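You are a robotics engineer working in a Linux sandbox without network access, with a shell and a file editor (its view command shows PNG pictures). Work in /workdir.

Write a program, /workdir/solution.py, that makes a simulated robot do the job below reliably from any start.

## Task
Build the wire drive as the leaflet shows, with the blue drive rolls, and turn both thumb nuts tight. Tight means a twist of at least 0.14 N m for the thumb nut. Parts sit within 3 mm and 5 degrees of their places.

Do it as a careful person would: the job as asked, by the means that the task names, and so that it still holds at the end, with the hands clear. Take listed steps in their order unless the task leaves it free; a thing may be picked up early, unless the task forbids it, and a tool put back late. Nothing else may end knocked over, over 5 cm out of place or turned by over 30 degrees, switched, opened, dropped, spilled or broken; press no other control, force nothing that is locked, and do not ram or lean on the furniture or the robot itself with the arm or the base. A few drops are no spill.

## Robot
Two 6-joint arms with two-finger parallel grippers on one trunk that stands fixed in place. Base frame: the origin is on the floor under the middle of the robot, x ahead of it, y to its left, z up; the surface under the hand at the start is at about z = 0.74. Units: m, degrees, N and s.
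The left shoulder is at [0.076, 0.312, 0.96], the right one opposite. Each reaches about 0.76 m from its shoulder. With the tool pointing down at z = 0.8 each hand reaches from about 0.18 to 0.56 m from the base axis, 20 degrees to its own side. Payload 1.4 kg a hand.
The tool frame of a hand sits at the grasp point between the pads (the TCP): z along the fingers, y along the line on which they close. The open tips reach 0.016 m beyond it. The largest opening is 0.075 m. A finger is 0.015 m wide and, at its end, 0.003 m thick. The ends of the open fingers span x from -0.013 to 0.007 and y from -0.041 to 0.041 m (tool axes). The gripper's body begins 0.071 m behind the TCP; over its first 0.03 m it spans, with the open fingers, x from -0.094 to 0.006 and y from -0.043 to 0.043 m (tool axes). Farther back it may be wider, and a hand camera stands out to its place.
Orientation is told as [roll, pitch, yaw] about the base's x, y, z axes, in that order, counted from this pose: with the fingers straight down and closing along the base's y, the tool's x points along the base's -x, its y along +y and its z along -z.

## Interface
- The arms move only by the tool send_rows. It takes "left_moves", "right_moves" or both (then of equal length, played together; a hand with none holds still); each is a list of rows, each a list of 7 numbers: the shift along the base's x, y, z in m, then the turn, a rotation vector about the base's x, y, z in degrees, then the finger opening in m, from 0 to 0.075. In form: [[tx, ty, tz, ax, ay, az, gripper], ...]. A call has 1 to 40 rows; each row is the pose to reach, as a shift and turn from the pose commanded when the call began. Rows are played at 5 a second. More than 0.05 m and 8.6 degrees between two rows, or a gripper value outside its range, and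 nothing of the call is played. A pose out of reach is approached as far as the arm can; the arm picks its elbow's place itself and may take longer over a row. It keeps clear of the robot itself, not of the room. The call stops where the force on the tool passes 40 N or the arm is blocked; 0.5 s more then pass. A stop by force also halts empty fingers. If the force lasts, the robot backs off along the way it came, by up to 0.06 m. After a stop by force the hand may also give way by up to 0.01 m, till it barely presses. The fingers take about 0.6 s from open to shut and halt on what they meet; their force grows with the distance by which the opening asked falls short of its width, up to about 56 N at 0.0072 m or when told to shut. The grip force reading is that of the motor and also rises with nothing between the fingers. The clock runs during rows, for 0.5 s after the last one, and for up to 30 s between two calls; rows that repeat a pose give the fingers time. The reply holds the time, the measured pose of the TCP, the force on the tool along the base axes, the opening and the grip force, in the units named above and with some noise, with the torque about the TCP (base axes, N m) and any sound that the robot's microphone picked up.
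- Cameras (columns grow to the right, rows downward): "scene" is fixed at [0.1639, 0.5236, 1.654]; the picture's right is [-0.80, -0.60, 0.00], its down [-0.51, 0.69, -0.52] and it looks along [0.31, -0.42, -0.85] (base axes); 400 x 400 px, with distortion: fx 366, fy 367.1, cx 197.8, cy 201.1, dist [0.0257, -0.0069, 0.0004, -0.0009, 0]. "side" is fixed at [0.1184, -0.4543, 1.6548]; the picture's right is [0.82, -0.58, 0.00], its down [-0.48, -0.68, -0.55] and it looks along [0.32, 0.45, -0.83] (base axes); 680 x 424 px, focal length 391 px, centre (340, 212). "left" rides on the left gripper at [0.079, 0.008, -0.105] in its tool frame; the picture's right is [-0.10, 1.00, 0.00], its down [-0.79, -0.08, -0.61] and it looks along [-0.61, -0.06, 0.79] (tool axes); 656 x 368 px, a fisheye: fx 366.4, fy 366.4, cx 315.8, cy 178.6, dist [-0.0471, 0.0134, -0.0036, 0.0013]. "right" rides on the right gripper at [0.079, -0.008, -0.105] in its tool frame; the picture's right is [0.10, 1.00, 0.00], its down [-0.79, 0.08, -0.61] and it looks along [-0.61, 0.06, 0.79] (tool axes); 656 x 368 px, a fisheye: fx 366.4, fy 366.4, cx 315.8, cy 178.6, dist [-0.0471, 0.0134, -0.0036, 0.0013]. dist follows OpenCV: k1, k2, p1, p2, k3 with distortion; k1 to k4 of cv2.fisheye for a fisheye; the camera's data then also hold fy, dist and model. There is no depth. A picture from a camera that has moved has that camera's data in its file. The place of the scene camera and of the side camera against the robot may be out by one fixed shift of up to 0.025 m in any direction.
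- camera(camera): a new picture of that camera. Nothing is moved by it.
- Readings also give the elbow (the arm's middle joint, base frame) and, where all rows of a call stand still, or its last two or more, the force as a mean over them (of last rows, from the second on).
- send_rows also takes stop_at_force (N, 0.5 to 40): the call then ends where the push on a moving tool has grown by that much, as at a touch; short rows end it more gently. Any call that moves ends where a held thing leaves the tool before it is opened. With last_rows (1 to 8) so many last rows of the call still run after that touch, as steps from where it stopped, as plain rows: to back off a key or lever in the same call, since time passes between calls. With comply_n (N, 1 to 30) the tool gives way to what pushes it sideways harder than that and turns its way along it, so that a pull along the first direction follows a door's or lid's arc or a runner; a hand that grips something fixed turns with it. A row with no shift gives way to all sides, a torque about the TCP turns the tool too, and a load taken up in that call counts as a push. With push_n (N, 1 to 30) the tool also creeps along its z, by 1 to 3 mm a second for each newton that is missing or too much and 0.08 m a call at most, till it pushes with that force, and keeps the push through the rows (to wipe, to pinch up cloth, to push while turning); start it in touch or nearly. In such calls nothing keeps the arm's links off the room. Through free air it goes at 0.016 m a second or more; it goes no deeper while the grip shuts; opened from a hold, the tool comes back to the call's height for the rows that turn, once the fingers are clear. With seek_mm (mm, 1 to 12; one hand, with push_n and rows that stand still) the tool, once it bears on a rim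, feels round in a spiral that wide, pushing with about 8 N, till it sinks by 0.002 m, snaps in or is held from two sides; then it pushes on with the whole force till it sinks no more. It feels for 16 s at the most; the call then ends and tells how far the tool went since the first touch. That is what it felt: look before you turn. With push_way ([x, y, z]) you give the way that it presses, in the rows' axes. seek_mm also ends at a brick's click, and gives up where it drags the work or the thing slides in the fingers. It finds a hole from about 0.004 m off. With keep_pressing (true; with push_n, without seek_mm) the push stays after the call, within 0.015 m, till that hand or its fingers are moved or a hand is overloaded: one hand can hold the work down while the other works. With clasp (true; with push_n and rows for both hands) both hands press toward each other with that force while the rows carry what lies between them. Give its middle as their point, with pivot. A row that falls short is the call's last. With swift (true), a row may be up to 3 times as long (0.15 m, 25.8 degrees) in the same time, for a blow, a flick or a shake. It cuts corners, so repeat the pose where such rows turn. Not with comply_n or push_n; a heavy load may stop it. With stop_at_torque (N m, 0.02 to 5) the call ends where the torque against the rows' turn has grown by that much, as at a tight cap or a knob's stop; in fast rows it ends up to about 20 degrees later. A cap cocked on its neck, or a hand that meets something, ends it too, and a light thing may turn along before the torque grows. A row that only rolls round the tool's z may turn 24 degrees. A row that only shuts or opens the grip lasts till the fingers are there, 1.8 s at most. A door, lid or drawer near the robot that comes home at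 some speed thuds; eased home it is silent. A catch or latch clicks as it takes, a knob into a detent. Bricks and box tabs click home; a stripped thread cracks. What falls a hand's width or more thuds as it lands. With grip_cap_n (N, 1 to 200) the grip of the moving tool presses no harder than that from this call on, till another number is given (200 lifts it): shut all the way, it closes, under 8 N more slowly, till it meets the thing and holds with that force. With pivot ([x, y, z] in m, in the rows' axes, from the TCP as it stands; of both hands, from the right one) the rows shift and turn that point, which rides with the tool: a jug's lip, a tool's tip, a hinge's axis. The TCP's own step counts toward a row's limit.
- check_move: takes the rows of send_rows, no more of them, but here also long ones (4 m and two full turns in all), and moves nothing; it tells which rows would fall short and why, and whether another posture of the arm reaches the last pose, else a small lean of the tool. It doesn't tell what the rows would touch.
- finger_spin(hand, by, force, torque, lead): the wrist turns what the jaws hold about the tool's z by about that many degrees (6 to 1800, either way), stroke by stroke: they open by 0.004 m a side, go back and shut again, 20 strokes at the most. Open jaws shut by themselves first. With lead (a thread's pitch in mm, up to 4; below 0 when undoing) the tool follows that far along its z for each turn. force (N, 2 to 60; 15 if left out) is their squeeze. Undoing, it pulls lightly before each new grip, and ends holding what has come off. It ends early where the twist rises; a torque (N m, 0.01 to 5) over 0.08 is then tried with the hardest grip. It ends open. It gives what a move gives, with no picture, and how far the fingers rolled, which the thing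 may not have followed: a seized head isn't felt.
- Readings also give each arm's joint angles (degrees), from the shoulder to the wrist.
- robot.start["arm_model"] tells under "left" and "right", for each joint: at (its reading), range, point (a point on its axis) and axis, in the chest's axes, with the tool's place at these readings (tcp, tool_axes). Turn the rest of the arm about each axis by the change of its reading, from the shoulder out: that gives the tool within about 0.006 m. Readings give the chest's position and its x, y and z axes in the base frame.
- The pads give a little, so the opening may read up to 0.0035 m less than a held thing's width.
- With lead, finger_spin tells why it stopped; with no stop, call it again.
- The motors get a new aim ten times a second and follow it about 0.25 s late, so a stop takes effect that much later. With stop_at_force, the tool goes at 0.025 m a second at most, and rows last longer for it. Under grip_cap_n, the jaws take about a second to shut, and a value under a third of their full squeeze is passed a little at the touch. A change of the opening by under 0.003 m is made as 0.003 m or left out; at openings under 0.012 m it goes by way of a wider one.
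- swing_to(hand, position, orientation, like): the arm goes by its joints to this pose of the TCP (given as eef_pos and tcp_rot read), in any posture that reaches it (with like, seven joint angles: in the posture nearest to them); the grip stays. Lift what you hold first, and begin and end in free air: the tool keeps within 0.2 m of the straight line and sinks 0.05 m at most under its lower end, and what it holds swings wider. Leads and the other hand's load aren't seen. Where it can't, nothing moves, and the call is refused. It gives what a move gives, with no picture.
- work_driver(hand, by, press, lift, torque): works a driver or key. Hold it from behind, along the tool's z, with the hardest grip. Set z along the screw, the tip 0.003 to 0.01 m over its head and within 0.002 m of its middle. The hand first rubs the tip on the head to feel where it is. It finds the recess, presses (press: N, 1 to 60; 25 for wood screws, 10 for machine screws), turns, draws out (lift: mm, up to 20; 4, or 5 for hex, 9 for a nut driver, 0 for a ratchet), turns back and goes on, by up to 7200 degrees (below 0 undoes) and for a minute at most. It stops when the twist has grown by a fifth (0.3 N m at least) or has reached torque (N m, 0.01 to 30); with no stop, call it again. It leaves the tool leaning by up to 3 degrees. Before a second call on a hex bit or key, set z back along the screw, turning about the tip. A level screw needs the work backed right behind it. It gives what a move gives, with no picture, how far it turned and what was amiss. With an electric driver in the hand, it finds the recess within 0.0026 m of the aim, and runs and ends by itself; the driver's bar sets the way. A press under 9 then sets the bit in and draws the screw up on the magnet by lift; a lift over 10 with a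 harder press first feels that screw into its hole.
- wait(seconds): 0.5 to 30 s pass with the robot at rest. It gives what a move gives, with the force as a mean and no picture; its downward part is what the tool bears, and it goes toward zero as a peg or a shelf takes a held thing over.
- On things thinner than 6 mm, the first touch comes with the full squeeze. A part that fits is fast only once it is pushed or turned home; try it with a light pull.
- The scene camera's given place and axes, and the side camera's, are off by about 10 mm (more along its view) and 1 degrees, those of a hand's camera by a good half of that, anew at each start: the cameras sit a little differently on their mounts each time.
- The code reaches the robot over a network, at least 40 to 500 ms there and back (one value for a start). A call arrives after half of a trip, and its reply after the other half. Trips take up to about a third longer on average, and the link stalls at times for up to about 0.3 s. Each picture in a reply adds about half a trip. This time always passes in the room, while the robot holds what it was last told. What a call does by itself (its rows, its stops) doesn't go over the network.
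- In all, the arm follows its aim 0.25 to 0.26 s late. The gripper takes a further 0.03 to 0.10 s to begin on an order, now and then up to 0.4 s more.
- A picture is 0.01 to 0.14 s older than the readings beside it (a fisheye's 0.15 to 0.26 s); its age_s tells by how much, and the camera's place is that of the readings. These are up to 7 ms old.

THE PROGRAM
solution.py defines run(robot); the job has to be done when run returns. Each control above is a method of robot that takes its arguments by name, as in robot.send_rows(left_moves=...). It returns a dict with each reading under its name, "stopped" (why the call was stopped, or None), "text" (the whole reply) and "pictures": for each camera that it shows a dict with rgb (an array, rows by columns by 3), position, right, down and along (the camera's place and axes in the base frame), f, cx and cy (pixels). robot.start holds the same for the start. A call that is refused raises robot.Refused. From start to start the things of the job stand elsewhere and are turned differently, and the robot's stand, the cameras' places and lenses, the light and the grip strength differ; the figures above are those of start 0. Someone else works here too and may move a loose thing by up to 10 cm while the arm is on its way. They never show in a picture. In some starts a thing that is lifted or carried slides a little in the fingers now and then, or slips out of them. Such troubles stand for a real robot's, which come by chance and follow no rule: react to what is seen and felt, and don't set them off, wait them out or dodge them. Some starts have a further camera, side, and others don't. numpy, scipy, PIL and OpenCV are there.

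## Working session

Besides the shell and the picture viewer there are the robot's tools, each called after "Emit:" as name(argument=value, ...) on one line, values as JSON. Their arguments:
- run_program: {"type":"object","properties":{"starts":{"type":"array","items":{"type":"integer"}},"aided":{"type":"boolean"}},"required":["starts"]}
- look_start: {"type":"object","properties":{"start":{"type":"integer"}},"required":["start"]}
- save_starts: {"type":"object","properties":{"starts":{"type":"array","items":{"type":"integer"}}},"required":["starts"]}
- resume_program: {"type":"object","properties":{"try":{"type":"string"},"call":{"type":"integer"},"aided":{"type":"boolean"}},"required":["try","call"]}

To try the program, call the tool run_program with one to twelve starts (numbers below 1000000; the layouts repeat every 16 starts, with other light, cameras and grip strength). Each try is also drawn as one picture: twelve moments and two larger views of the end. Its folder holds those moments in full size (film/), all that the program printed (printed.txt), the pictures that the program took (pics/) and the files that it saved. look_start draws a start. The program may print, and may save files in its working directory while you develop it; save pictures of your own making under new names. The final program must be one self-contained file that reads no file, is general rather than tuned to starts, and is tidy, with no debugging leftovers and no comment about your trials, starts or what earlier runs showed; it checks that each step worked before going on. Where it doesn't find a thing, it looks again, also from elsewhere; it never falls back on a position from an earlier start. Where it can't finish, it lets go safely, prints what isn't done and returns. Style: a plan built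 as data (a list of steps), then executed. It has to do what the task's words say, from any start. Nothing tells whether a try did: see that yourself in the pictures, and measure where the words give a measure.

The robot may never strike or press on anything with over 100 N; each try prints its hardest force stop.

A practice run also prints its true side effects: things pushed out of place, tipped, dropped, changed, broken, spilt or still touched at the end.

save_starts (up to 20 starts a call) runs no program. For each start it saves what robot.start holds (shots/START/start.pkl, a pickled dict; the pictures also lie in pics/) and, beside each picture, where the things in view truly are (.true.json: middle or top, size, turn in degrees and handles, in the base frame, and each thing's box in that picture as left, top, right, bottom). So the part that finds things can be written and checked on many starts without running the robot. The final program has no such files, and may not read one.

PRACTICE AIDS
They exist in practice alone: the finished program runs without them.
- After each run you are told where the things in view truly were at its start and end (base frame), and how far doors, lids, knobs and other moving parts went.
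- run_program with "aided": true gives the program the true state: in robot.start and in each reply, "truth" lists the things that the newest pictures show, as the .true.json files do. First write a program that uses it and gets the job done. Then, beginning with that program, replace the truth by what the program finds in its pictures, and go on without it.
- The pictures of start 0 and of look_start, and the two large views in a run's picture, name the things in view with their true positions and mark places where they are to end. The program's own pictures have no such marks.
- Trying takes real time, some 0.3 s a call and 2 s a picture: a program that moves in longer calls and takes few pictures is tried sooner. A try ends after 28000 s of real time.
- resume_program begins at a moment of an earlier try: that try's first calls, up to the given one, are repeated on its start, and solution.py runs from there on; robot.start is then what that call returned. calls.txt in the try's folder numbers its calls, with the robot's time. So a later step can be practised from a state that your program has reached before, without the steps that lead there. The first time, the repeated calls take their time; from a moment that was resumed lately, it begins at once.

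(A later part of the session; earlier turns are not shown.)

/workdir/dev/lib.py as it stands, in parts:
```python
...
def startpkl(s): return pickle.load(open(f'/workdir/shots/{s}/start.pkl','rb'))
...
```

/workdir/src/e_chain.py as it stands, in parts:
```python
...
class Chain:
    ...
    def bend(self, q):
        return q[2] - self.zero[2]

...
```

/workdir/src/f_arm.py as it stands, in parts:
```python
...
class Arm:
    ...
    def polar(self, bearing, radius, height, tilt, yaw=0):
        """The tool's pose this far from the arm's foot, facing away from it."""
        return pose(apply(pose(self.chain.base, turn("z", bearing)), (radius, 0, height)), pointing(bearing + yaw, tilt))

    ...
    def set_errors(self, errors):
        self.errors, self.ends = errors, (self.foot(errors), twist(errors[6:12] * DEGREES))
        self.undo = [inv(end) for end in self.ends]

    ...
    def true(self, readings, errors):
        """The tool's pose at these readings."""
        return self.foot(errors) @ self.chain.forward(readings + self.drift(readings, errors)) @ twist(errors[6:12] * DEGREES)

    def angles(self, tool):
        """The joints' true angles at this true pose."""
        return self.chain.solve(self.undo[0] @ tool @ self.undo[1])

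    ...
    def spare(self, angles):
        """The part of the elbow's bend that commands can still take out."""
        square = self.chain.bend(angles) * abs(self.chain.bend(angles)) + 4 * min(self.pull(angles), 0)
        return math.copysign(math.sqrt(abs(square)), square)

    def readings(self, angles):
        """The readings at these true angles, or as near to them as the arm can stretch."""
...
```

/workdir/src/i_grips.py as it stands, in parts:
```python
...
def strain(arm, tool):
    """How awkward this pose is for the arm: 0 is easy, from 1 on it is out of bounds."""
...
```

```bash
cd /workdir; cat src/d_kinds.py; cat dev/t_way.py; cat dev/build.py; cat dev/dbg.py
```

```text
MAT, BLUE, GREEN, RED, YELLOW, BRASS, STEEL, BLACK, OTHER, HIDDEN = range(10)


class Kind:
    """A kind of part and how it is taken: about an upright through hold, with the fingertips down to one of the floors.

    widths maps the directions of closing that are allowed (degrees from the part's y) to the width between the pads.
    """

    def __init__(self, name, count, weight, shape, colours, floors, widths, hold=(0, 0), period=360):
        self.name, self.count, self.weight, self.shape, self.colours = name, count, weight, shape, colours
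        self.floors, self.widths, self.hold, self.period = floors, widths, hold, period
        self.height = shape.skin[:, 2].max()
        self.round, self.flat = period < 90, len(widths) <= 4
        self.worth = np.zeros(HIDDEN + 1, np.float32)
        self.worth[[MAT, *colours]] = [-1, 1] + [0.6] * (len(colours) - 1)

    def levels(self, place):
        """The heights of the part's lowest and highest point."""
        heights = apply(place, self.shape.skin)[:, 2]
        return heights.min(), heights.max()

    def tipped(self, vector):
        """The part turned by this rotation vector and resting on the level 0, with its middle over the origin."""
        place = pose(axes=rot(vector))
        return shift(*-apply(place, self.shape.centre)[:2], -self.levels(place)[0]) @ place

    def poses(self, down=None):
        """The ways in which it can face when it rests with that direction down, or stands upright."""
        if down is None:
            return [turn("z", a) @ self.tipped((0, 0, 0)) for a in ((0,) if self.round else range(0, self.period, 15))]
        rest = self.tipped(unit((-down[1], down[0], 0)) * math.acos(-unit(down)[2]))
        return [turn("z", a) @ rest for a in range(0, 360, 15)]


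def all_round(width):
    return dict.fromkeys(range(0, 360, 15), width)


def four_ways(thickness, length):
    return {0: thickness, 90: length, 180: thickness, 270: length}


PLATE, LEAFLET, PLATFORM = plate_shape(), leaflet_shape(), platform_shape()
SMALL_GEAR = Kind("small gear", 1, 0.4, gear_shape(12, 13.45, 11.95, 8.96, 4.03, 18), (BRASS, YELLOW, BLACK), (9.8,), all_round(18), period=30)
LARGE_GEAR = Kind("large gear", 2, 0.9, gear_shape(20, 20.9, 19.15, 10.67, 5.07, 20), (STEEL, BLACK), (10.2,), all_round(21.3), period=18)
BLUE_ROLL = Kind("blue drive roll", 2, 0.75, roll_shape(), (BLUE, STEEL, BLACK), (2.0,), all_round(40), period=0)
YELLOW_ROLL = Kind("yellow drive roll", 2, 0.75, BLUE_ROLL.shape, (YELLOW, BRASS, STEEL, BLACK), (2.0,), all_round(40), period=0)
NUT = Kind("thumb nut", 2, 0.25, nut_shape(), (BLACK, STEEL, BRASS), (3.5,), all_round(26), period=0)
MIDDLE_GUIDE = Kind("middle guide", 1, 0.9, middle_guide_shape(), (BRASS, YELLOW), (20.0, 25.0), four_ways(13.8, 23.7), period=180)
INLET_GUIDE = Kind("inlet guide", 1, 0.3, inlet_guide_shape(), (GREEN, BRASS), (20.0, 25.0), four_ways(15.5, 19.6))
LEFT_ARM = Kind("left pressure arm", 1, 1.75, arm_shape(-1), (STEEL, BLACK), (30.0, 33.5), four_ways(11.8, 23.7), (-27.7, -2.2))
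RIGHT_ARM = Kind("right pressure arm", 1, 1.75, arm_shape(1), (STEEL, BLACK), (30.0, 33.5), four_ways(11.8, 23.7), (27.7, -2.2))
TENSIONER = Kind("tensioner", 2, 0.8, tensioner_shape(), (RED, BLACK, STEEL), (11.0, 15.7), all_round(16.2))
KINDS = (SMALL_GEAR, LARGE_GEAR, BLUE_ROLL, YELLOW_ROLL, NUT, MIDDLE_GUIDE, INLET_GUIDE, LEFT_ARM, RIGHT_ARM, TENSIONER)
# The directions, in a part's frame, that can point down when it has fallen over; those that look alike are left out.
FALLS = {SMALL_GEAR: ((0, 1, 0), (0, 0.92, 0.38), (0, 0.01, 1)), LARGE_GEAR: ((0, 1, 0), (0, 0.78, 0.62), (0, 0.01, 1)),
         BLUE_ROLL: ((0, 1, 0),), YELLOW_ROLL: (), NUT: ((0, 1, 0),), MIDDLE_GUIDE: ((0, 1, 0), (1, 0, 0)), TENSIONER: ((1, -0.08, 0),),
         INLET_GUIDE: ((0, 1, 0), (0, -1, 0), (0, 0.01, 1), (-0.73, 0, -0.68), (0.87, 0, -0.49), (-1, 0, 0)),
         LEFT_ARM: ((-0.08, 1, 0), (0.5, -0.3, 0.8), (0, -0.43, 0.9), (0.96, -0.26, 0), (-0.72, -0.69, 0)),
         RIGHT_ARM: ((0.08, 1, 0), (-0.5, -0.3, 0.8), (0, -0.43, 0.9), (-0.96, -0.26, 0), (0.72, -0.69, 0))}


class Thing:
    """One part. When it is lost, place tells where it was last and searches how often it has been looked for since.

    It is shaken once the fingers have been at it; failures lists the arms and poses that didn't get it.
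    """

    def __init__(self, kind, place, score=1.0):
        self.kind, self.place, self.score = kind, place, score
        self.lost, self.searches, self.shaken, self.failures = False, 0, False, []

    @property
    def middle(self):
        return apply(self.place, self.kind.shape.centre)

    @property
    def fallen(self):
        return lean(self.place) > 12

    def doubt(self, shifts, yaw):
        """The belief that it has slid by about so many millimetres and turned by about so many degrees."""
        tip = 2.5 if self.fallen else 0.3
        return belief((shifts, shifts, min(2, shifts / 1.5)), (tip, tip, yaw), self.place)

    def covers(self, point):
        return self.kind.shape.distance(apply(inv(self.place), [(*point[:2], self.middle[2])]))[0] < 6
from t_plan import *
def leaflet_of(s):
    for k in (s%16,s%16+32):
        for f in glob.glob(f'/workdir/shots/{k}/pics/*.true.json'):
            for t in json.load(open(f))['things']:
                if t['name']=='leaflet':
                    T=pose(np.array(t['centre'])*1000,turn('z',t['yaw']))@shift(0,-96+7,0);T[2,3]=740;return T
def things_of(s):
    out={}
    for k in (s%16,s%16+32):
        for t in truth_of(k): out.setdefault(tuple(t.place[:2,3].round()),t)
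    P=plate_of(s)
    for t in out.values():
        if t.kind in(BLUE_ROLL,YELLOW_ROLL): t.kind=YELLOW_ROLL if min(norm(apply(P,(x,y,-50))-t.place[:3,3]) for x,y in ((265,-40),(190,35)))<3 else BLUE_ROLL
    return list(out.values())
def bench_of(s):
    d=startpkl(s);B=Bench([Arm(None,n,d) for n in ('left','right')]);B.plate=plate_of(s);B.loose=things_of(s);B.leaflet=leaflet_of(s)
    B.bare=apply(B.plate,[(x,y,TABLE) for x in range(-280,281,40) for y in range(-160,161,40)]);return B
if __name__=='__main__':
  for s in map(int,sys.argv[1:]):
    B=bench_of(s);t0=time.time();out=[]
    for st in PLAN:
        if st.action=='tighten': continue
        k=st.kind;o=''
        for relay in (True,False):
            w=best_way(B,[t for t in B.loose if t.kind is k],B.plate@st.seat@turn('z',st.swing),relay)
            if w is None: o+='NONE';break
            o+='%s%d:%.0f>%.0f(%.1f) '%(w.arm.side[0],w.grip.tilt,w.arm.angles(w.thing.place@w.grip.tool)[2],w.arm.angles(w.end@w.grip.tool)[2],w.cost)
            if w.final: B.loose.remove(w.thing);break
            w.thing.place=w.end
        B.fitted[st.label]=Thing(k,st.seat);out.append(''.join(x[0] for x in st.label.split()).upper()+' '+o)
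    print(s,'%.0fs'%(time.time()-t0),'| '.join(out))
"""python3 dev/build.py [dev|final|resume ...] writes solution.py"""
import glob,sys,re,ast
mode=sys.argv[1]
if mode=='dev':
    src="import sys; sys.path.insert(0,'/workdir/dev')\nimport dbg\nrun=dbg.logged(dbg.L.run)\n"
elif mode=='resume':
    src="import sys; sys.path.insert(0,'/workdir/dev')\nimport dbg\nrun=dbg.logged(lambda r: dbg.resume('/workdir/runs/%s/ck_%s.pkl',r,%s))\n"%tuple(sys.argv[2:5])
elif mode=='x':
    src="import sys; sys.path.insert(0,'/workdir/dev')\nimport dbg,%s\nrun=dbg.logged(%s.run)\n"%(sys.argv[2],sys.argv[2])
else:
    src=''.join(open(f).read() for f in sorted(glob.glob('/workdir/src/*.py')))
    src=''.join(l for l in src.splitlines(True) if not re.match(r'\s*LOG\(',l))
    assert 'LOG' not in src
    ast.parse(src)
open(sys.argv[2] if mode=='to' else '/workdir/solution.py','w').write(src)
from t_way import *
import lib as L, contextlib, traceback
N=[0];CALLS=[0];NOW=[0];T0=time.time();JOB=[None]
def fmt(x): return ('%.2f'%x) if isinstance(x,(float,np.floating)) else str(x)
def d6(a,b): return untwist(inv(a)@b)/DEGREES
def snap(view,items,tag):
    N[0]+=1;cv2.imwrite('s%03d_%s.jpg'%(CALLS[0],tag),draw(view,items,2))
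TRUTH=[None];START=[int(os.getcwd().split('start')[-1]) if 'start' in os.getcwd() else 0];PT=[]
def against_truth(J,v):
    if not TRUTH[0]: return ''
    if not PT: PT.append(plate_of(START[0]))
    k=J.load.kind;s=k.shape.skin;c=(s.min(0)+s.max(0))/2
    if k is TENSIONER: c=np.array([0,29.2,12])
    M=PT[0]@inv(J.plate);e=apply(M@v.tool@J.load.held,c)
    ts=[t for t in TRUTH[0] if NAMES.get(t['name']) is k and 'centre' in t]
    if not ts: return 'no truth'
    t=min(ts,key=lambda t:norm(np.array(t['centre'])*1000-e));d=e-np.array(t['centre'])*1000
    w=unit(e-apply(M,v.frame[:3,3]));side=unit(cross(np.array([0,0,1.]),w))
    return 'ERR los,side,up %s tilt %s'%(np.array([d@w,d@side,d@cross(w,side)]).round(1),t.get('tilt'))
def LOG(tag,*a):
    T='[%d %.0fs]'%(CALLS[0],NOW[0])
    if tag=='spot':
        v,f,th,reach=a;print(T,'spot',th.kind.name,reach,fmt(f.score),d6(th.place,f.place));snap(v,[(th.kind.shape,f.place)],'spot')
    elif tag=='sight':
        v,h,s,J=a;print(T,'sight',fmt(h.score),d6(v.tool@J.load.held,h.place),'slid',fmt(s.score),*(['SLID',d6(v.tool@J.load.held,s.place)] if s.score>max(1.3*h.score,0.3) else []),end=' ')
    elif tag=='plate':
        v,J=a;print('plate',d6(J.bench.plate,J.plate)[:3],against_truth(J,v));snap(v,[(J.load.kind.shape,v.tool@J.load.held)]+J.bench.assembly(J.plate),'sight')
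    elif tag=='inspect':
        v,f,st,J=a;print(T,'INSPECT',st.label,fmt(f.score),d6(J.plate@st.seat,f.place));snap(v,[(st.kind.shape,f.place)]+J.bench.assembly(J.plate,J.bench.fitted[st.label]),'check')
    elif tag=='rest':
        if len(a)>2: print(T,'rest',*a)
    elif tag=='examine':
        v,f=a
        if f: print(T,'examine',f.kind.name,fmt(f.score),f.place[:3,3],fmt(lean(f.place)));snap(v,[(f.kind.shape,f.place)],'examine')
    elif tag=='way':
        l,w=a;print(T,'WAY',l,w.thing.place[:2,3].round(),w.arm.side,fmt(w.cost),'tilt',w.grip.tilt,'closing',w.grip.closing,w.grip.floor,'' if w.final else 'RELAY %s lean %.0f>%.0f'%(w.end[:2,3].round(),lean(w.thing.place),lean(w.end)))
    elif tag=='stock':
        B=a[0].bench;print(T,'STOCK',len(a[0].views),'views; plate',B.plate[:3,3],fmt(heading(B.plate)),'leaflet',B.leaflet[:3,3],fmt(heading(B.leaflet)),'bare',len(B.bare),'lost',[t.kind.name for t in B.loose if t.lost],'res',np.array([untwist(s@inv(m.true(ang,m.errors))@B.plate)/DEGREES for m,ang,s,w in B.sights]).std(0))
    elif tag=='done':
        st,J=a;i=PLAN.index(st);print(T,'DONE',i,st.action,st.label,'real %.0f cpu %.0f'%(time.time()-T0,time.process_time()));save(J,i)
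    else: print(T,tag,*map(fmt,a))
L.LOG=LOG
class Counting:
    def __init__(s,r): s._r=r
    def __getattr__(s,n):
        x=getattr(s._r,n)
        if n in('start','Refused'): return x
        def f(**k):
            CALLS[0]+=1;o=x(**k);NOW[0]=o.get('time_s',NOW[0]);TRUTH[0]=o.get('truth')
            if o.get('stopped') or any(w in o['text'] for w in ('out of reach','ound','click','thud','crack')): print('   !!',CALLS[0],n,o.get('stopped'),[l for l in o['text'].split('\n') if not l.startswith(('left','right','chest','time','stopped'))])
            return o
        return f
def _named():
    d={n:o for n,o in vars(L).items() if isinstance(o,(Kind,Shape))}
    return d
def save(job,tag):
    ids={id(o):n for n,o in _named().items()}
    class P(pickle.Pickler):
        def persistent_id(s,o): return 'robot' if isinstance(o,Counting) else ids.get(id(o))
    for a in job.bench.arms: a.reply={k:v for k,v in a.reply.items() if k!='pictures'}
    with open('ck_%s.pkl'%tag,'wb') as f: P(f).dump((job,CALLS[0]))
def load(path,robot):
    nm=_named()
    class U(pickle.Unpickler):
        def persistent_load(s,n): return robot if n=='robot' else nm[n]
    job,CALLS[0]=U(open(path,'rb')).load();return job
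def logged(f):
    def run(robot):
        with open('out.txt','w',buffering=1) as o, contextlib.redirect_stdout(o):
            try: f(Counting(robot))
            except Exception: traceback.print_exc(file=o)
    return run
def resume(path,robot,upto=99):
    job=load(path,robot);k=int(path.split('ck_')[-1][:-4])
    try:
        for st in PLAN[k+1:upto]: job.carry_out(st);LOG('done',st,job)
    except Trouble as t: print('Stopped',t)
    job.withdraw()
def pics_of(run):
    """call number -> picture path without ending"""
    calls=[int(l.split()[0]) for l in open(f'/workdir/runs/{run}/calls.txt') if 'camera' in l]
    ps=sorted((p[:-4] for p in glob.glob(f'/workdir/runs/{run}/pics/*.png') if '/000_' not in p),key=lambda p:int(p.split('/')[-1].split('_')[0]))
    return dict(zip(calls[len(calls)-len(ps):],ps))
```

```bash
cd /workdir; cat dev/t_plan.py dev/lib.py dev/ed.py dev/faults.py; cat src/g_find.py
```

```text
from lib import *
class R: pass
NAMES={'small gear':SMALL_GEAR,'large gear':LARGE_GEAR,'thumb nut':NUT,'middle wire guide':MIDDLE_GUIDE,'inlet guide':INLET_GUIDE,'left-hand pressure arm':LEFT_ARM,'right-hand pressure arm':RIGHT_ARM,'tensioner':TENSIONER,'drive roll':BLUE_ROLL}
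def truth_things(lst):
    out={}
    for t in lst:
        if t['name'] not in NAMES: continue
        k=NAMES[t['name']];s=k.shape.skin;c=(s.min(0)+s.max(0))/2
        if k is TENSIONER: c=np.array([0,29.2,12])
        T=pose(np.array(t['centre'])*1000,turn('z',t['yaw']))@shift(-c[0],-c[1],0);T[2,3]=t['foot_top_z'][0]*1000
        out[(t['name'],tuple(t['centre']))]=Thing(k,T)
    return list(out.values())
def truth_of(s):
    L=truth_of0(s);R=[t for t in L if t.kind is BLUE_ROLL]
    for a in R:
        for b in R:
            if a is not b and abs(norm(a.place[:3,3]-b.place[:3,3])-106.07)<1.5 and abs(heading(a.place)-heading(b.place))<0.1: a.kind=YELLOW_ROLL
    for a in R:
        if a.kind is BLUE_ROLL and abs(wrap(heading(a.place),45))<0.01: a.kind=YELLOW_ROLL
    return L
def truth_of0(s):
    return truth_things(sum((json.load(open(f))['things'] for f in glob.glob(f'/workdir/shots/{s}/pics/*.true.json')),[]))
SEATS=[(SMALL_GEAR,shift(*SMALL_PIN,0))]+[(k,shift(*p,z)) for k,z in ((LARGE_GEAR,0),(BLUE_ROLL,8.3),(NUT,20.3)) for p in STUDS]+[(MIDDLE_GUIDE,shift(0,0,-6.5)),(INLET_GUIDE,shift(*INLET_POCKET,-6.5)),(LEFT_ARM,shift(*ARM_PINS[0],0)),(RIGHT_ARM,shift(*ARM_PINS[1],0))]+[(TENSIONER,shift(*p,0)) for p in SIDE_PINS]
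if __name__=='__main__':
    P=pickle.load(open('dev/plates.pkl','rb'))
    for s in map(int,sys.argv[1:]):
        d=startpkl(s);B=Bench([Arm(None,n,d) for n in ('left','right')]);B.plate=upright(P[s]);B.plate[2,3]=790;B.loose=truth_of(s)
        print('---',s,B.plate[:3,3],heading(B.plate))
        for k,seat in SEATS:
            t0=time.time();best=None
            for th in B.loose:
                if th.kind is k:
                    w=B.carries(th,B.plate@seat)
                    if w and (best is None or w[0][0]<best[0][0]): best=(w[0],th,len(w))
            if best:
                (c,a,g,wd,goal),th,n=best;print(k.name,th.place[:2,3],a.side,round(c,2),n,'tilt',round(180-lean(g)),wd,a.angles(th.place@g).round(),a.angles(goal@g).round(),round(time.time()-t0,1));B.loose.remove(th)
            else: print(k.name,'NONE',[t.place[:2,3] for t in B.loose if t.kind is k])
            B.fitted.append(Thing(k,seat))
def true_plate(s):
    Y=[t for t in truth_of(s) if t.kind is YELLOW_ROLL]
    if len(Y)<2: return None
    for a,b in (Y,Y[::-1]):
        P=a.place@shift(-265,40,0)
        if norm(apply(P,(190,35,0))[:2]-b.place[:2,3])<2: P[2,3]=a.place[2,3]+50;return P
def plate_of(s):
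    l=s%16
    for k in (l,l+32):
        P=true_plate(k)
        if P is not None: return P
    return pose((503,-50 if l==4 else 50,790),turn('z',-90))
import glob,os,json,sys,pickle,time
_src=sorted(glob.glob('/workdir/src/*.py'))
for _f in _src: exec(compile(open(_f).read(),_f,'exec'))
np.set_printoptions(precision=2,suppress=True,linewidth=170)
def loadpic(path):
    p=json.load(open(path+'.json'));p['rgb']=cv2.imread(path+'.png')[:,:,::-1].copy();return p
def loadview(path): return View(loadpic(path))
def draw(view,items,scale=2,crop=None,flip=True,gain=1.0):
    im=cv2.resize(np.clip(view.rgb[:,:,::-1]*float(gain),0,255).astype('uint8'),None,fx=scale,fy=scale,interpolation=cv2.INTER_CUBIC)
    cols=[(0,255,255),(255,0,255),(255,255,0),(0,0,255),(0,255,0)];allp=[]
    for i,(s,T) in enumerate(items):
        _,px,_,_=outline(view,s,T,[x for j,x in enumerate(items) if j!=i]);allp.append(px)
        for u,v in (px+0.5)*scale-0.5: 
            im[int(round(v)),int(round(u))]=cols[i%5]
            if scale>2: im[int(round(v)):int(round(v))+2,int(round(u)):int(round(u))+2]=cols[i%5]
    if crop:
        c=view.project(apply(items[0][1],items[0][0].centre))*scale;w,h=crop[0]*scale,crop[1]*scale
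        im=cv2.getRectSubPix(im,(int(w),int(h)),(float(round(c[0]))+0.5,float(round(c[1]))+0.5))
    return im[::-1,::-1].copy() if flip and view.fisheye else im
def mont(path,ims,cols,labels=None):
    ims=[i.copy() for i in ims]
    if labels:
        for i,l in zip(ims,labels): cv2.putText(i,str(l),(3,13),0,0.45,(255,255,255),1)
    h=max(i.shape[0] for i in ims);w=max(i.shape[1] for i in ims)
    ims=[np.pad(i,((0,h-i.shape[0]),(0,w-i.shape[1]),(0,0))) for i in ims]
    while len(ims)%cols: ims.append(np.zeros_like(ims[0]))
    cv2.imwrite(path,np.vstack([np.hstack(ims[i:i+cols]) for i in range(0,len(ims),cols)]))
def calibrate(make,P,free,obs,sigmas=(1.5,1,1,0.8,0.8),prior=None,poseprior=None):
    """obs: list of [view,place,others]; each has its own 6-dof pose. Fits the free dimension parameters."""
    P=dict(P);P0=dict(P)
    for sigma in sigmas:
        cache={};n=len(free)
        def shapes(v):
            a=getattr(v,'arg',())
            if a not in cache: cache[a]=make(P,*a),[make({**P,k:P[k]+1e-3},*a) for k in free]
            return cache[a]
        H=np.eye(n)/9.0;g=-np.array([P[k]-P0[k] for k in free])/9.0;keep=[]
        for k,w in (prior or {}).items(): i=free.index(k);H[i,i]+=w;g[i]-=w*(P[k]-P0[k])
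        for o in obs:
            vs,T,others=o[:3];vs=vs if isinstance(vs,list) else [vs]
            A=np.zeros((6+n,6+n));b=np.zeros(6+n)
            for v in vs:
                S,Sd=shapes(v);pts,px,nr,sc=outline(v,S,T,others)
                if len(pts)<4: continue
                C=inv(v.frame)@T;eye=inv(C)[:3,3];allp,_=S.edges(eye)
                d={tuple(p):i for i,p in enumerate(allp)};idx=[d[tuple(p)] for p in pts]
                off,w=v.candidates(px,nr,math.ceil(2.5*sigma));w=w*np.exp(-off**2/2/sigma**2);tot=w.sum(1);miss=(w*off).sum(1)/(tot+1e-9)
                tr=tot/(tot+0.15)*np.minimum(sc*S.step,5)/(12*sigma**2);seen=apply(C,pts)
                sl=np.stack([((v.pixels(seen+0.01*C[:3,k])-px)*nr).sum(1) for k in range(3)],1)*100
                cols=[]
                for s in Sd:
                    e=s.edges(eye)[0]
                    cols.append(((e[idx]-pts)*sl).sum(1)*1e3 if len(e)==len(allp) else np.zeros(len(pts)))
                J=np.hstack([sl,cross(pts,sl),np.array(cols).T]);A+=(J.T*tr)@J;b+=J.T@(tr*miss)
            A[:6,:6]+=belief(20,10) if poseprior is None else poseprior
            if len(o)>3: b[:6]-=poseprior@untwist(inv(o[3])@T)
            K=np.linalg.solve(A[:6,:6],np.c_[A[:6,6:],b[:6]]);H+=A[6:,6:]-A[6:,:6]@K[:,:n];g+=b[6:]-A[6:,:6]@K[:,n];keep.append(K)
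        d=np.linalg.solve(H,g)
        for k,x in zip(free,d): P[k]+=x
        for o,K in zip(obs,keep): o[1]=o[1]@twist(K[:,n]-K[:,:n]@d)
    print(', '.join(f'{k}={P[k]:.2f}({s:.2f})' for k,s in zip(free,np.sqrt(np.diag(inv(H))))))
    return P
def rpy(e): return turn('z',e[2])@turn('y',e[1])@turn('x',e[0])@DOWN
def toolpose(o,n): return pose(np.array(o[n+'_eef_pos'])*1000,rpy(o[n+'_tcp_rot']))
def startpkl(s): return pickle.load(open(f'/workdir/shots/{s}/start.pkl','rb'))
def mount_old(pic,tool,opening=75.0):
    """true camera pose in the tool frame"""
    v=View(pic);v.frame=inv(tool)@v.given;S=hand_shape(opening);best=None
    for dz in (-14,-7,0,7,14):
        T=pose(v.frame[:3,2]*dz)
        for sc,a,b in best_slides(v,S,T,(),50,2):
            f=fit([v],S,pose(T[:3,3]+(v.rays(b)-v.rays(a))*110),belief(7,0.35),expected=np.eye(4),sigmas=(4,3,2,1.4,1,0.8))
            if best is None or f.score>best.score: best=f
    return v.frame,inv(best.place)@v.frame,best.score
def sub(f,a,b):
    f='/workdir/src/'+f;s=open(f).read();assert s.count(a)==1,(f,a,s.count(a));open(f,'w').write(s.replace(a,b))
def between_(f,a,b,new):
    """replace from the start of a up to the start of b (or the end)"""
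    f='/workdir/src/'+f;s=open(f).read();assert s.count(a)==1,(f,a,s.count(a));i=s.index(a);j=s.index(b,i) if b else len(s);open(f,'w').write(s[:i]+new+s[j:])
"""Practice only: brings about rare troubles at some start numbers so that their handling can be watched."""
from dbg import *
S=START[0]
def arm_off(label,deg,skip):
    fit0,review0=L.Job.fit,L.Job.review
    done=[]
    def check_(J,step):
        th=J.bench.fitted[step.label];J.unfit(step,J.plate@th.place)
        o=holds(J.bench,th,th.place,PLACING_GAP);J.take(Way(*o[0],th,th.place),TIGHT_GAP,from_mat=False);J.sight()
        J.lower(J.plate@step.seat@turn('z',deg),0.7);J.bench.fitted[step.label]=Thing(step.kind,step.seat);J.let_go(J.load.grip.width+7);print('FAULT turned',label,deg)
    def fit(J,step):
        if step.locks==label and skip: step.locks=None
        fit0(J,step)
        if step.label==label and not done: done.append(1);check_(J,step)
    L.Job.fit=fit
def tip(kind,axis,toward=0):
    take0=L.Job.take;done=[]
    def take(J,way,gap,from_mat=True):
        take0(J,way,gap,from_mat)
        if way.thing.kind is kind and not done:
            done.append(1);th=way.thing;arm=J.arm;B=J.bench
            p=th.place.copy();p[:3,3]+=unit((B.plate[:3,3]-p[:3,3])*(1,1,0))*toward
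            opts=[]
            for a,yaw,h in itertools.product((-52,52),range(0,360,20),(3,10,18)):
                e=shift(z=h)@p@turn('z',yaw)@kind.tipped(np.eye(3)[axis]*math.radians(a));t=e@inv(arm.load.held)
                opts.append((cost_of(B,arm,t,50,None)+h/5+10*(B.room(apply(e,kind.shape.skin))<5),t))
            c,t=min(opts,key=lambda o:o[0]);print('FAULT tip',kind.name,c)
            if c<math.inf:
                B.travel(arm,t);arm.grip(arm.opening+22);arm.go(arm.drawn_in(shift(z=50)@arm.aim));arm.opening=0
                raise Trouble('fault')
    L.Job.take=take
def setup():
    if S==112: arm_off('left pressure arm',7,True)
    if S==113: arm_off('right pressure arm',18,False)
    if S==114: tip(MIDDLE_GUIDE,0,10);tip(NUT,0)
    if S==115: tip(TENSIONER,1);tip(INLET_GUIDE,0)
    if S==120: tip(SMALL_GEAR,0);tip(MIDDLE_GUIDE,1)
def run(robot):
    setup();L.run(robot)


# ---------------------------------------------------------------- finding things on the green mat

SURE, LIKELY = 0.45, 0.32


def tints(view):
    """Per pixel, against the mat: the logarithms of red / green, of blue / green and of the brightness."""
    logs = np.log(cv2.GaussianBlur(view.rgb.astype(np.float32), (0, 0), 0.7) + 4)
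    raw = np.dstack([logs[..., 0] - logs[..., 1], logs[..., 2] - logs[..., 1], logs[..., 1]])
    sample = raw[::3, ::3].reshape(-1, 3)
    green = -(sample[:, 0] + sample[:, 1]) / 2
    sample = sample[(green > 0.13) & (green < 0.33) & (sample[:, 0] < -0.02) & (sample[:, 1] < -0.08) & (sample[:, 2] > 3.6)]
    return raw - np.float32(np.median(sample, axis=0) if len(sample) > 200 else (-0.2, -0.25, 4.6))


def plate_guesses(views, count=3):
    """Likely places of the plate, best first: a grey rectangle with mat all round. It may lie the other way round."""
    cell = 4.0
    xs, ys = np.arange(60, 900, cell), np.arange(-760, 760, cell)
    grid = np.dstack([*np.meshgrid(xs, ys), np.full((len(ys), len(xs)), TABLE_HEIGHT - TABLE)])
    grey, mat, seen = np.zeros((3,) + grid.shape[:2], np.float32)
    for view in views:
        u, v, light = cv2.split(tints(view))
        pixels = view.project(grid).astype(np.float32)
        free = view.inside(pixels) & (apply(inv(view.frame), grid)[..., 2] > 50)
        for shape, place in view.covers:
            free[free] = ~shape.hides(apply(inv(place), view.frame[:3, 3]), apply(inv(place), grid[free]), 1.0)
        free &= cv2.remap(light, pixels, None, cv2.INTER_LINEAR) > -0.6
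        for total, mask in ((grey, (np.hypot(u - 0.3, v - 0.13) < 0.16) & (light < 0.85)), (mat, np.hypot(u, v) < 0.12)):
            total += free * cv2.remap(mask.astype(np.float32), pixels, None, cv2.INTER_LINEAR)
        seen += free
    grey, mat = (2 * grey - seen) / (seen + 0.2), (mat - 0.7 * grey) / (seen + 0.2)
    x, y = np.meshgrid(*[np.arange(-40, 41) * cell] * 2)
    yaws, scores = np.arange(-180, 0, 5), []
    for a in np.radians(yaws):
        out = np.maximum(np.abs(x * math.cos(a) + y * math.sin(a)) - 88, np.abs(y * math.cos(a) - x * math.sin(a)) - 60)
        inner, rim = np.float32(out < 0), np.float32((out > 0) & (out < 30))
        scores.append(cv2.filter2D(grey, -1, inner / inner.sum()) + cv2.filter2D(mat, -1, rim / rim.sum()))
    best, guesses = np.max(scores, axis=0), []
    for _ in range(count):
        row, column = np.unravel_index(best.argmax(), best.shape)
        guesses.append(pose(grid[row, column], turn("z", yaws[np.argmax([s[row, column] for s in scores])])))
        best[norm(grid - grid[row, column], axis=2) < 100] = -9
    return guesses


def colours(view, solids):
    """The colour of every second pixel; HIDDEN where the hand or one of the solids shows."""
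    u, v, light = cv2.split(np.ascontiguousarray(tints(view)[::2, ::2]))
    grey, gold = np.hypot(u - 0.28, v - 0.1) < 0.2, (v < -0.4) & (u > 0.1)
    tests = {MAT: (np.hypot(u, v) < 0.12) & (light > -1.1), BLUE: (v > 0.36) & (u < 0.2), GREEN: (u < -0.25) & (v < -0.1),
             RED: (u > 0.85), YELLOW: gold & (light > 0.1), BRASS: gold, STEEL: grey & (light > -0.55), BLACK: grey | (light < -1.1)}
    labels = np.select(list(tests.values()), list(tests), OTHER).astype(np.uint8)
    pixels = np.dstack(np.meshgrid(*(np.arange(1, n, 4) for n in view.size)))
    hidden = np.zeros(pixels.shape[:2], bool)
    for shape, place in list(view.covers) + list(solids):
        hidden |= silhouette(view, shape, place, pixels, 2.0)
    labels[cv2.resize(hidden.astype(np.uint8), labels.shape[::-1], interpolation=cv2.INTER_NEAREST) > 0] = HIDDEN
    return labels


def silhouette(view, shape, place, pixels, grow=0.0):
    back = inv(place)
    eye = apply(back, view.frame[:3, 3])
    return shape.hides(eye, eye + 2000 * view.rays(pixels.reshape(-1, 2)) @ back[:3, :3].T, grow).reshape(pixels.shape[:-1])


class Survey:
    """What several pictures show of the table round the plate, leaving out the solids that are known."""

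    CELL = 4.0

    def __init__(self, views, plate, solids):
        self.views, self.plate, self.solids = views, plate, solids
        self.labels = [colours(view, solids) for view in views]
        self.cells = np.dstack(np.meshgrid(np.arange(-580, 581, self.CELL), np.arange(-320, 421, self.CELL)))

    def shares(self, height):
        """Per colour and cell at this height, the weight of the pictures that show that colour there."""
        points = apply(self.plate, np.dstack([self.cells, np.full(self.cells.shape[:2], TABLE + height)]))
        total = np.zeros((HIDDEN,) + points.shape[:2], np.float32)
        for view, labels in zip(self.views, self.labels):
            seen = apply(inv(view.frame), points)
            found = cv2.remap(labels, (view.pixels(seen) / 2).astype(np.float32), None, cv2.INTER_NEAREST, borderValue=HIDDEN)
            weight = np.where(seen[..., 2] > 0, (300 / norm(seen, axis=2)) ** 3, 0)
            total += (found == np.arange(HIDDEN)[:, None, None]) * weight.astype(np.float32)
        return total

    def leaflet(self):
        """Its foot is a straight edge of its own length at which the mat ends."""
        shares = self.shares(0)
        mat = (np.minimum(4 * shares[MAT], shares.sum(0)) * 2 - shares.sum(0)) / (shares.sum(0) + 0.03)
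        x, y = np.meshgrid(*[np.arange(-64, 65) * self.CELL] * 2)
        yaws, scores = np.arange(-30, 31, 2), []
        for a in np.radians(yaws):
            side, back = np.abs(x * math.cos(a) + y * math.sin(a)) - 210, y * math.cos(a) - x * math.sin(a)
            paper = np.float32((side < 0) & (back > 0) & (back < 40))
            rim = np.float32((side < 30) & (back > -24) & (back < 40)) - paper
            scores.append(cv2.filter2D(mat, -1, rim / rim.sum() - paper / paper.sum()) * (self.cells[..., 1] > 70))
        k, row, column = np.unravel_index(np.argmax(scores), np.shape(scores))
        guess = self.plate @ shift(*self.cells[row, column], TABLE) @ turn("z", yaws[k])
        return upright(fit(self.views, LEAFLET, guess, belief((15, 8, 1), (0.2, 0.2, 2)), self.solids, sigmas=(5, 3, 2)).place)

    def bare(self):
        """Points near the plate that have mat, or loose things on it, all round them."""
        shares = self.shares(0)
        mat = np.uint8(shares[MAT] > 0.5 * shares.sum(0))
        mat = cv2.erode(cv2.morphologyEx(mat, cv2.MORPH_CLOSE, np.ones((21, 21), np.uint8)), np.ones((17, 17), np.uint8))
        cells = self.cells[::10, ::10][mat[::10, ::10] > 0]
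        return apply(self.plate, [(*cell, TABLE) for cell in cells if norm(cell) < 330] or np.zeros((0, 3)))

    def spots(self, shares, colours):
        """Places on the table where a patch of these colours stands out, the plainest first."""
        share = shares[list(colours)].sum(0) / (shares.sum(0) + 0.03)
        around = cv2.GaussianBlur(shares[MAT] / (shares.sum(0) + 0.03), (0, 0), 10)
        peak = cv2.GaussianBlur(share, (0, 0), 1.8) - cv2.GaussianBlur(share, (0, 0), 8)
        tops = (peak >= cv2.dilate(peak, np.ones((11, 11), np.uint8))) & (peak > 0.1) & (around > 0.2)
        return [apply(self.plate, (*cell, TABLE)) for cell in self.cells[tops][np.argsort(-peak[tops])]]

    def shown(self, k, points):
        """The share of the points that picture k shows."""
        seen = apply(inv(self.views[k].frame), points)
        pixels = self.views[k].pixels(seen)
        free = self.views[k].inside(pixels) & (seen[:, 2] > 0)
        free[free] = self.labels[k][tuple((pixels[free, ::-1] / 2).astype(int).T)] != HIDDEN
        return free.mean()

    def best_views(self, point, count):
        def worth(k):
            eye = self.views[k].frame[:3, 3]
            around = point + 25 * np.array(list(itertools.product((-1, 0, 1), (-1, 0, 1), (0, 1))))
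            return self.shown(k, around) ** 3 * max(eye[2] - point[2], 1) ** 0.5 / norm(eye - point) ** 2.5

        order = sorted(range(len(self.views)), key=worth, reverse=True)[:count]
        return [k for k in order if worth(k) > 0.2 * worth(order[0])]

    def match(self, kind, point, poses):
        """Those of the poses, slid about near the point, whose silhouettes cover the most of the kind's colours."""
        slides = np.dstack(np.meshgrid(*[np.arange(-32, 33, 2.0)] * 2))
        middle = point + (0, 0, kind.shape.centre[2])
        places = [pose(point) @ p for p in poses]
        totals, areas = np.zeros((len(poses),) + slides.shape[:2]), np.zeros(len(poses))
        for k in self.best_views(point, 3):
            view, worth = self.views[k], kind.worth[self.labels[k]]
            centre = view.project(middle)
            scale = view.focal[0] / norm(view.frame[:3, 3] - middle)
            r = int(kind.shape.radius * scale * 0.62) + 3
            moves = (view.project(middle + np.dstack([slides, 0 * slides[..., 0]])) - centre) / 2
            reach = int(np.abs(moves).max()) + 2
            patch = cv2.getRectSubPix(np.pad(worth, 1), (2 * (r + reach) + 1,) * 2, tuple(centre / 2 + 1))
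            pixels = centre + 2.0 * np.dstack(np.meshgrid(*[np.arange(-r, r + 1)] * 2))
            for n, place in enumerate(places):
                inner = silhouette(view, kind.shape, place, pixels).astype(np.float32)
                rim = cv2.dilate(inner, np.ones((5, 5), np.uint8)) - inner
                answer = cv2.matchTemplate(patch, inner, cv2.TM_CCORR) - 0.5 * cv2.matchTemplate(np.maximum(patch, 0), rim, cv2.TM_CCORR)
                totals[n] += cv2.remap(answer, (moves + reach).astype(np.float32), None, cv2.INTER_LINEAR)
                areas[n] += inner.sum()
        tops = totals.reshape(len(poses), -1)
        return [(tops[n].max() / max(areas[n], 1), tops[n].max(), shift(*slides.reshape(-1, 2)[tops[n].argmax()]) @ places[n])
                for n in np.argsort(-tops.max(1))]

    def identify(self, kind, point, down=None):
        """The thing of this kind, upright or with that side down, that best explains what shows at the point; or None."""
        matches, things = self.match(kind, point, kind.poses(down)), []
        for fill, cover, place in matches[:4]:
            if fill > 0.2 and cover > 0.8 * matches[0][1]:
                prior = belief((4, 4, 2), (0.5, 0.5, 8) if down is None else (3, 3, 8), place)
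                fits = [search(self.views[k], kind.shape, [place], 5, prior, self.solids, 1, (2.5, 1.6, 1))
                        for k in self.best_views(apply(place, kind.shape.centre), 3)]
                fits = sorted(fits, key=lambda f: -f.score * min(1, f.length / 100))[:2]
                if fits:
                    score = np.mean([f.score for f in fits]) + 0.3 * (fill - 0.65) - 0.04 * (down is not None)
                    things.append(Thing(kind, fits[0].place, score))
        return max(things, key=lambda thing: thing.score, default=None)

    def best_at(self, kind, point, shaken):
        """The same over all the ways in which it can rest, if it has been shaken."""
        things = filter(None, [self.identify(kind, point, down) for down in (None, *FALLS[kind] * shaken)])
        return max(things, key=lambda thing: thing.score, default=None)

    def things(self, wanted, shaken=()):
        """The most likely places of things of the wanted kinds. The shaken kinds may have fallen over."""
        shares, found = self.shares(8), []
        for kind in (k for k in KINDS if k in wanted):
            for point in self.spots(shares, (YELLOW, BRASS) if kind.colours[0] in (YELLOW, BRASS) else kind.colours[:1])[:10]:
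                sure = [t for t in found if t.score > SURE]
                if sum(t.kind is kind for t in sure) < wanted.count(kind) and not any(t.covers(point) for t in sure):
                    found += filter(None, [self.best_at(kind, point, kind in shaken)])
        chosen = []
        for thing in sorted(found, key=lambda t: -t.score):
            room = sum(t.kind is thing.kind for t in chosen) < wanted.count(thing.kind)
            if room and not any(t.covers(thing.middle) or thing.covers(t.middle) for t in chosen):
                chosen.append(thing)
        return chosen
```

```bash
cd /workdir/dev; cat > t_inv.py <<'E'
from t_way import *
d=startpkl(0);arm=Arm(None,'left',d);rng=np.random.default_rng(0)
for w in (-7,-3,0,3,7):
    e=USUAL_ERRORS.copy();e+=ERROR_SPREADS[:,3]*w/3;arm.set_errors(e)
    print('wrist',w,'c',e[12:15])
    for tilt in (0,24,48):
        out=[]
        for r in range(300,800,8):
            t=arm.polar(0,r,770,tilt);q=arm.angles(t);sp=arm.spare(q)
            if sp<-15: break
            rd=arm.readings(q);back=arm.true(rd,e)
            out.append((r,arm.chain.bend(q),sp,arm.chain.bend(rd),norm((back-t)[:3,3]),strain(arm,t)))
        out=np.array(out);ok=out[out[:,2]>LEAST_BEND]
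        print('  tilt',tilt,'reach',ok[-1,0],'max err in reach %.2f'%ok[:,4].max(),'last rows (r,true bend,spare,read bend,err,strain):',*[o.round(1) for o in out[len(ok)-2:len(ok)+2]])
E
python3 t_inv.py
```

```text
wrist -7 c [-25.6    0.    -4.46]
  tilt 0 reach 436.0 max err in reach 0.04 last rows (r,true bend,spare,read bend,err,strain): [428.   57.   24.4  39.9   0.    0.4] [436.   53.2  13.2  32.9   0.    0.9]
  tilt 24 reach 532.0 max err in reach 0.04 last rows (r,true bend,spare,read bend,err,strain): [524.   58.8  28.5  42.8   0.    0.2] [532.   55.1  19.7  36.7   0.    0.6] [540.   51.2  -5.5  31.1   2.5   1.6]
  tilt 48 reach 628.0 max err in reach 0.07 last rows (r,true bend,spare,read bend,err,strain): [620.   56.7  24.6  39.7   0.    0.4] [628.   52.8  13.5  32.6   0.1   0.9]
wrist -3 c [-8.4   0.   -6.94]
  tilt 0 reach 468.0 max err in reach 0.02 last rows (r,true bend,spare,read bend,err,strain): [460.   39.7  25.9  32.1   0.    0.3] [468.   34.1  16.   24.6   0.    0.7] [476.   27.4 -12.4  20.8   5.    1.9]
  tilt 24 reach 564.0 max err in reach 0.01 last rows (r,true bend,spare,read bend,err,strain): [556.   42.2  29.7  35.2   0.    0.2] [564.   37.   21.6  28.6   0.    0.5] [572.   30.9   7.6  20.7   0.9   1.1]
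  tilt 48 reach 660.0 max err in reach 0.02 last rows (r,true bend,spare,read bend,err,strain): [652.   39.2  26.4  32.    0.    0.3] [660.   33.5  16.8  24.5   0.    0.7] [668.   26.6 -11.4  20.    4.5   1.9]
wrist 0 c [ 4.5  0.  -8.8]
  tilt 0 reach 484.0 max err in reach 0.01 last rows (r,true bend,spare,read bend,err,strain): [476.   27.4  27.4  29.8   0.    0.3] [484.   18.5  18.5  21.9   0.    0.6] [492.   -8.1  -8.1  14.9   3.3   1.8]
  tilt 24 reach 588.0 max err in reach 0.01 last rows (r,true bend,spare,read bend,err,strain): [580.   23.4  23.4  26.2   0.    0.4] [588.   11.8  11.8  16.4   0.    0.9]
  tilt 48 reach 676.0 max err in reach 0.02 last rows (r,true bend,spare,read bend,err,strain): [668.   26.6  26.6  29.7   0.    0.3] [676.   17.3  17.3  21.6   0.    0.7] [684.  -10.4 -10.4  15.8   4.1   1.8]
wrist 3 c [ 17.4    0.   -10.66]
  tilt 0 reach 484.0 max err in reach 0.01 last rows (r,true bend,spare,read bend,err,strain): [476.   27.4  27.4  37.7   0.    0.3] [484.   18.5  18.5  30.9   0.    0.6] [492.   -8.1  -8.1  25.2   3.3   1.8]
  tilt 24 reach 588.0 max err in reach 0.02 last rows (r,true bend,spare,read bend,err,strain): [580.   23.4  23.4  34.6   0.    0.4] [588.   11.8  11.8  26.4   0.    0.9]
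  tilt 48 reach 676.0 max err in reach 0.02 last rows (r,true bend,spare,read bend,err,strain): [668.   26.6  26.6  37.6   0.    0.3] [676.   17.3  17.3  30.7   0.    0.7] [684.  -10.4 -10.4  25.8   4.1   1.8]
wrist 7 c [ 34.6    0.   -13.14]
  tilt 0 reach 484.0 max err in reach 0.01 last rows (r,true bend,spare,read bend,err,strain): [476.   27.4  27.4  45.4   0.    0.3] [484.   18.5  18.5  39.2   0.    0.6] [492.   -8.1  -8.1  33.9   3.3   1.8]
  tilt 24 reach 588.0 max err in reach 0.03 last rows (r,true bend,spare,read bend,err,strain): [580.   23.4  23.4  42.6   0.    0.4] [588.   11.8  11.8  35.    0.    0.9]
  tilt 48 reach 676.0 max err in reach 0.09 last rows (r,true bend,spare,read bend,err,strain): [668.   26.6  26.6  45.4   0.    0.3] [676.   17.3  17.3  39.    0.    0.7] [684.  -10.4 -10.4  34.5   4.1   1.8]
```

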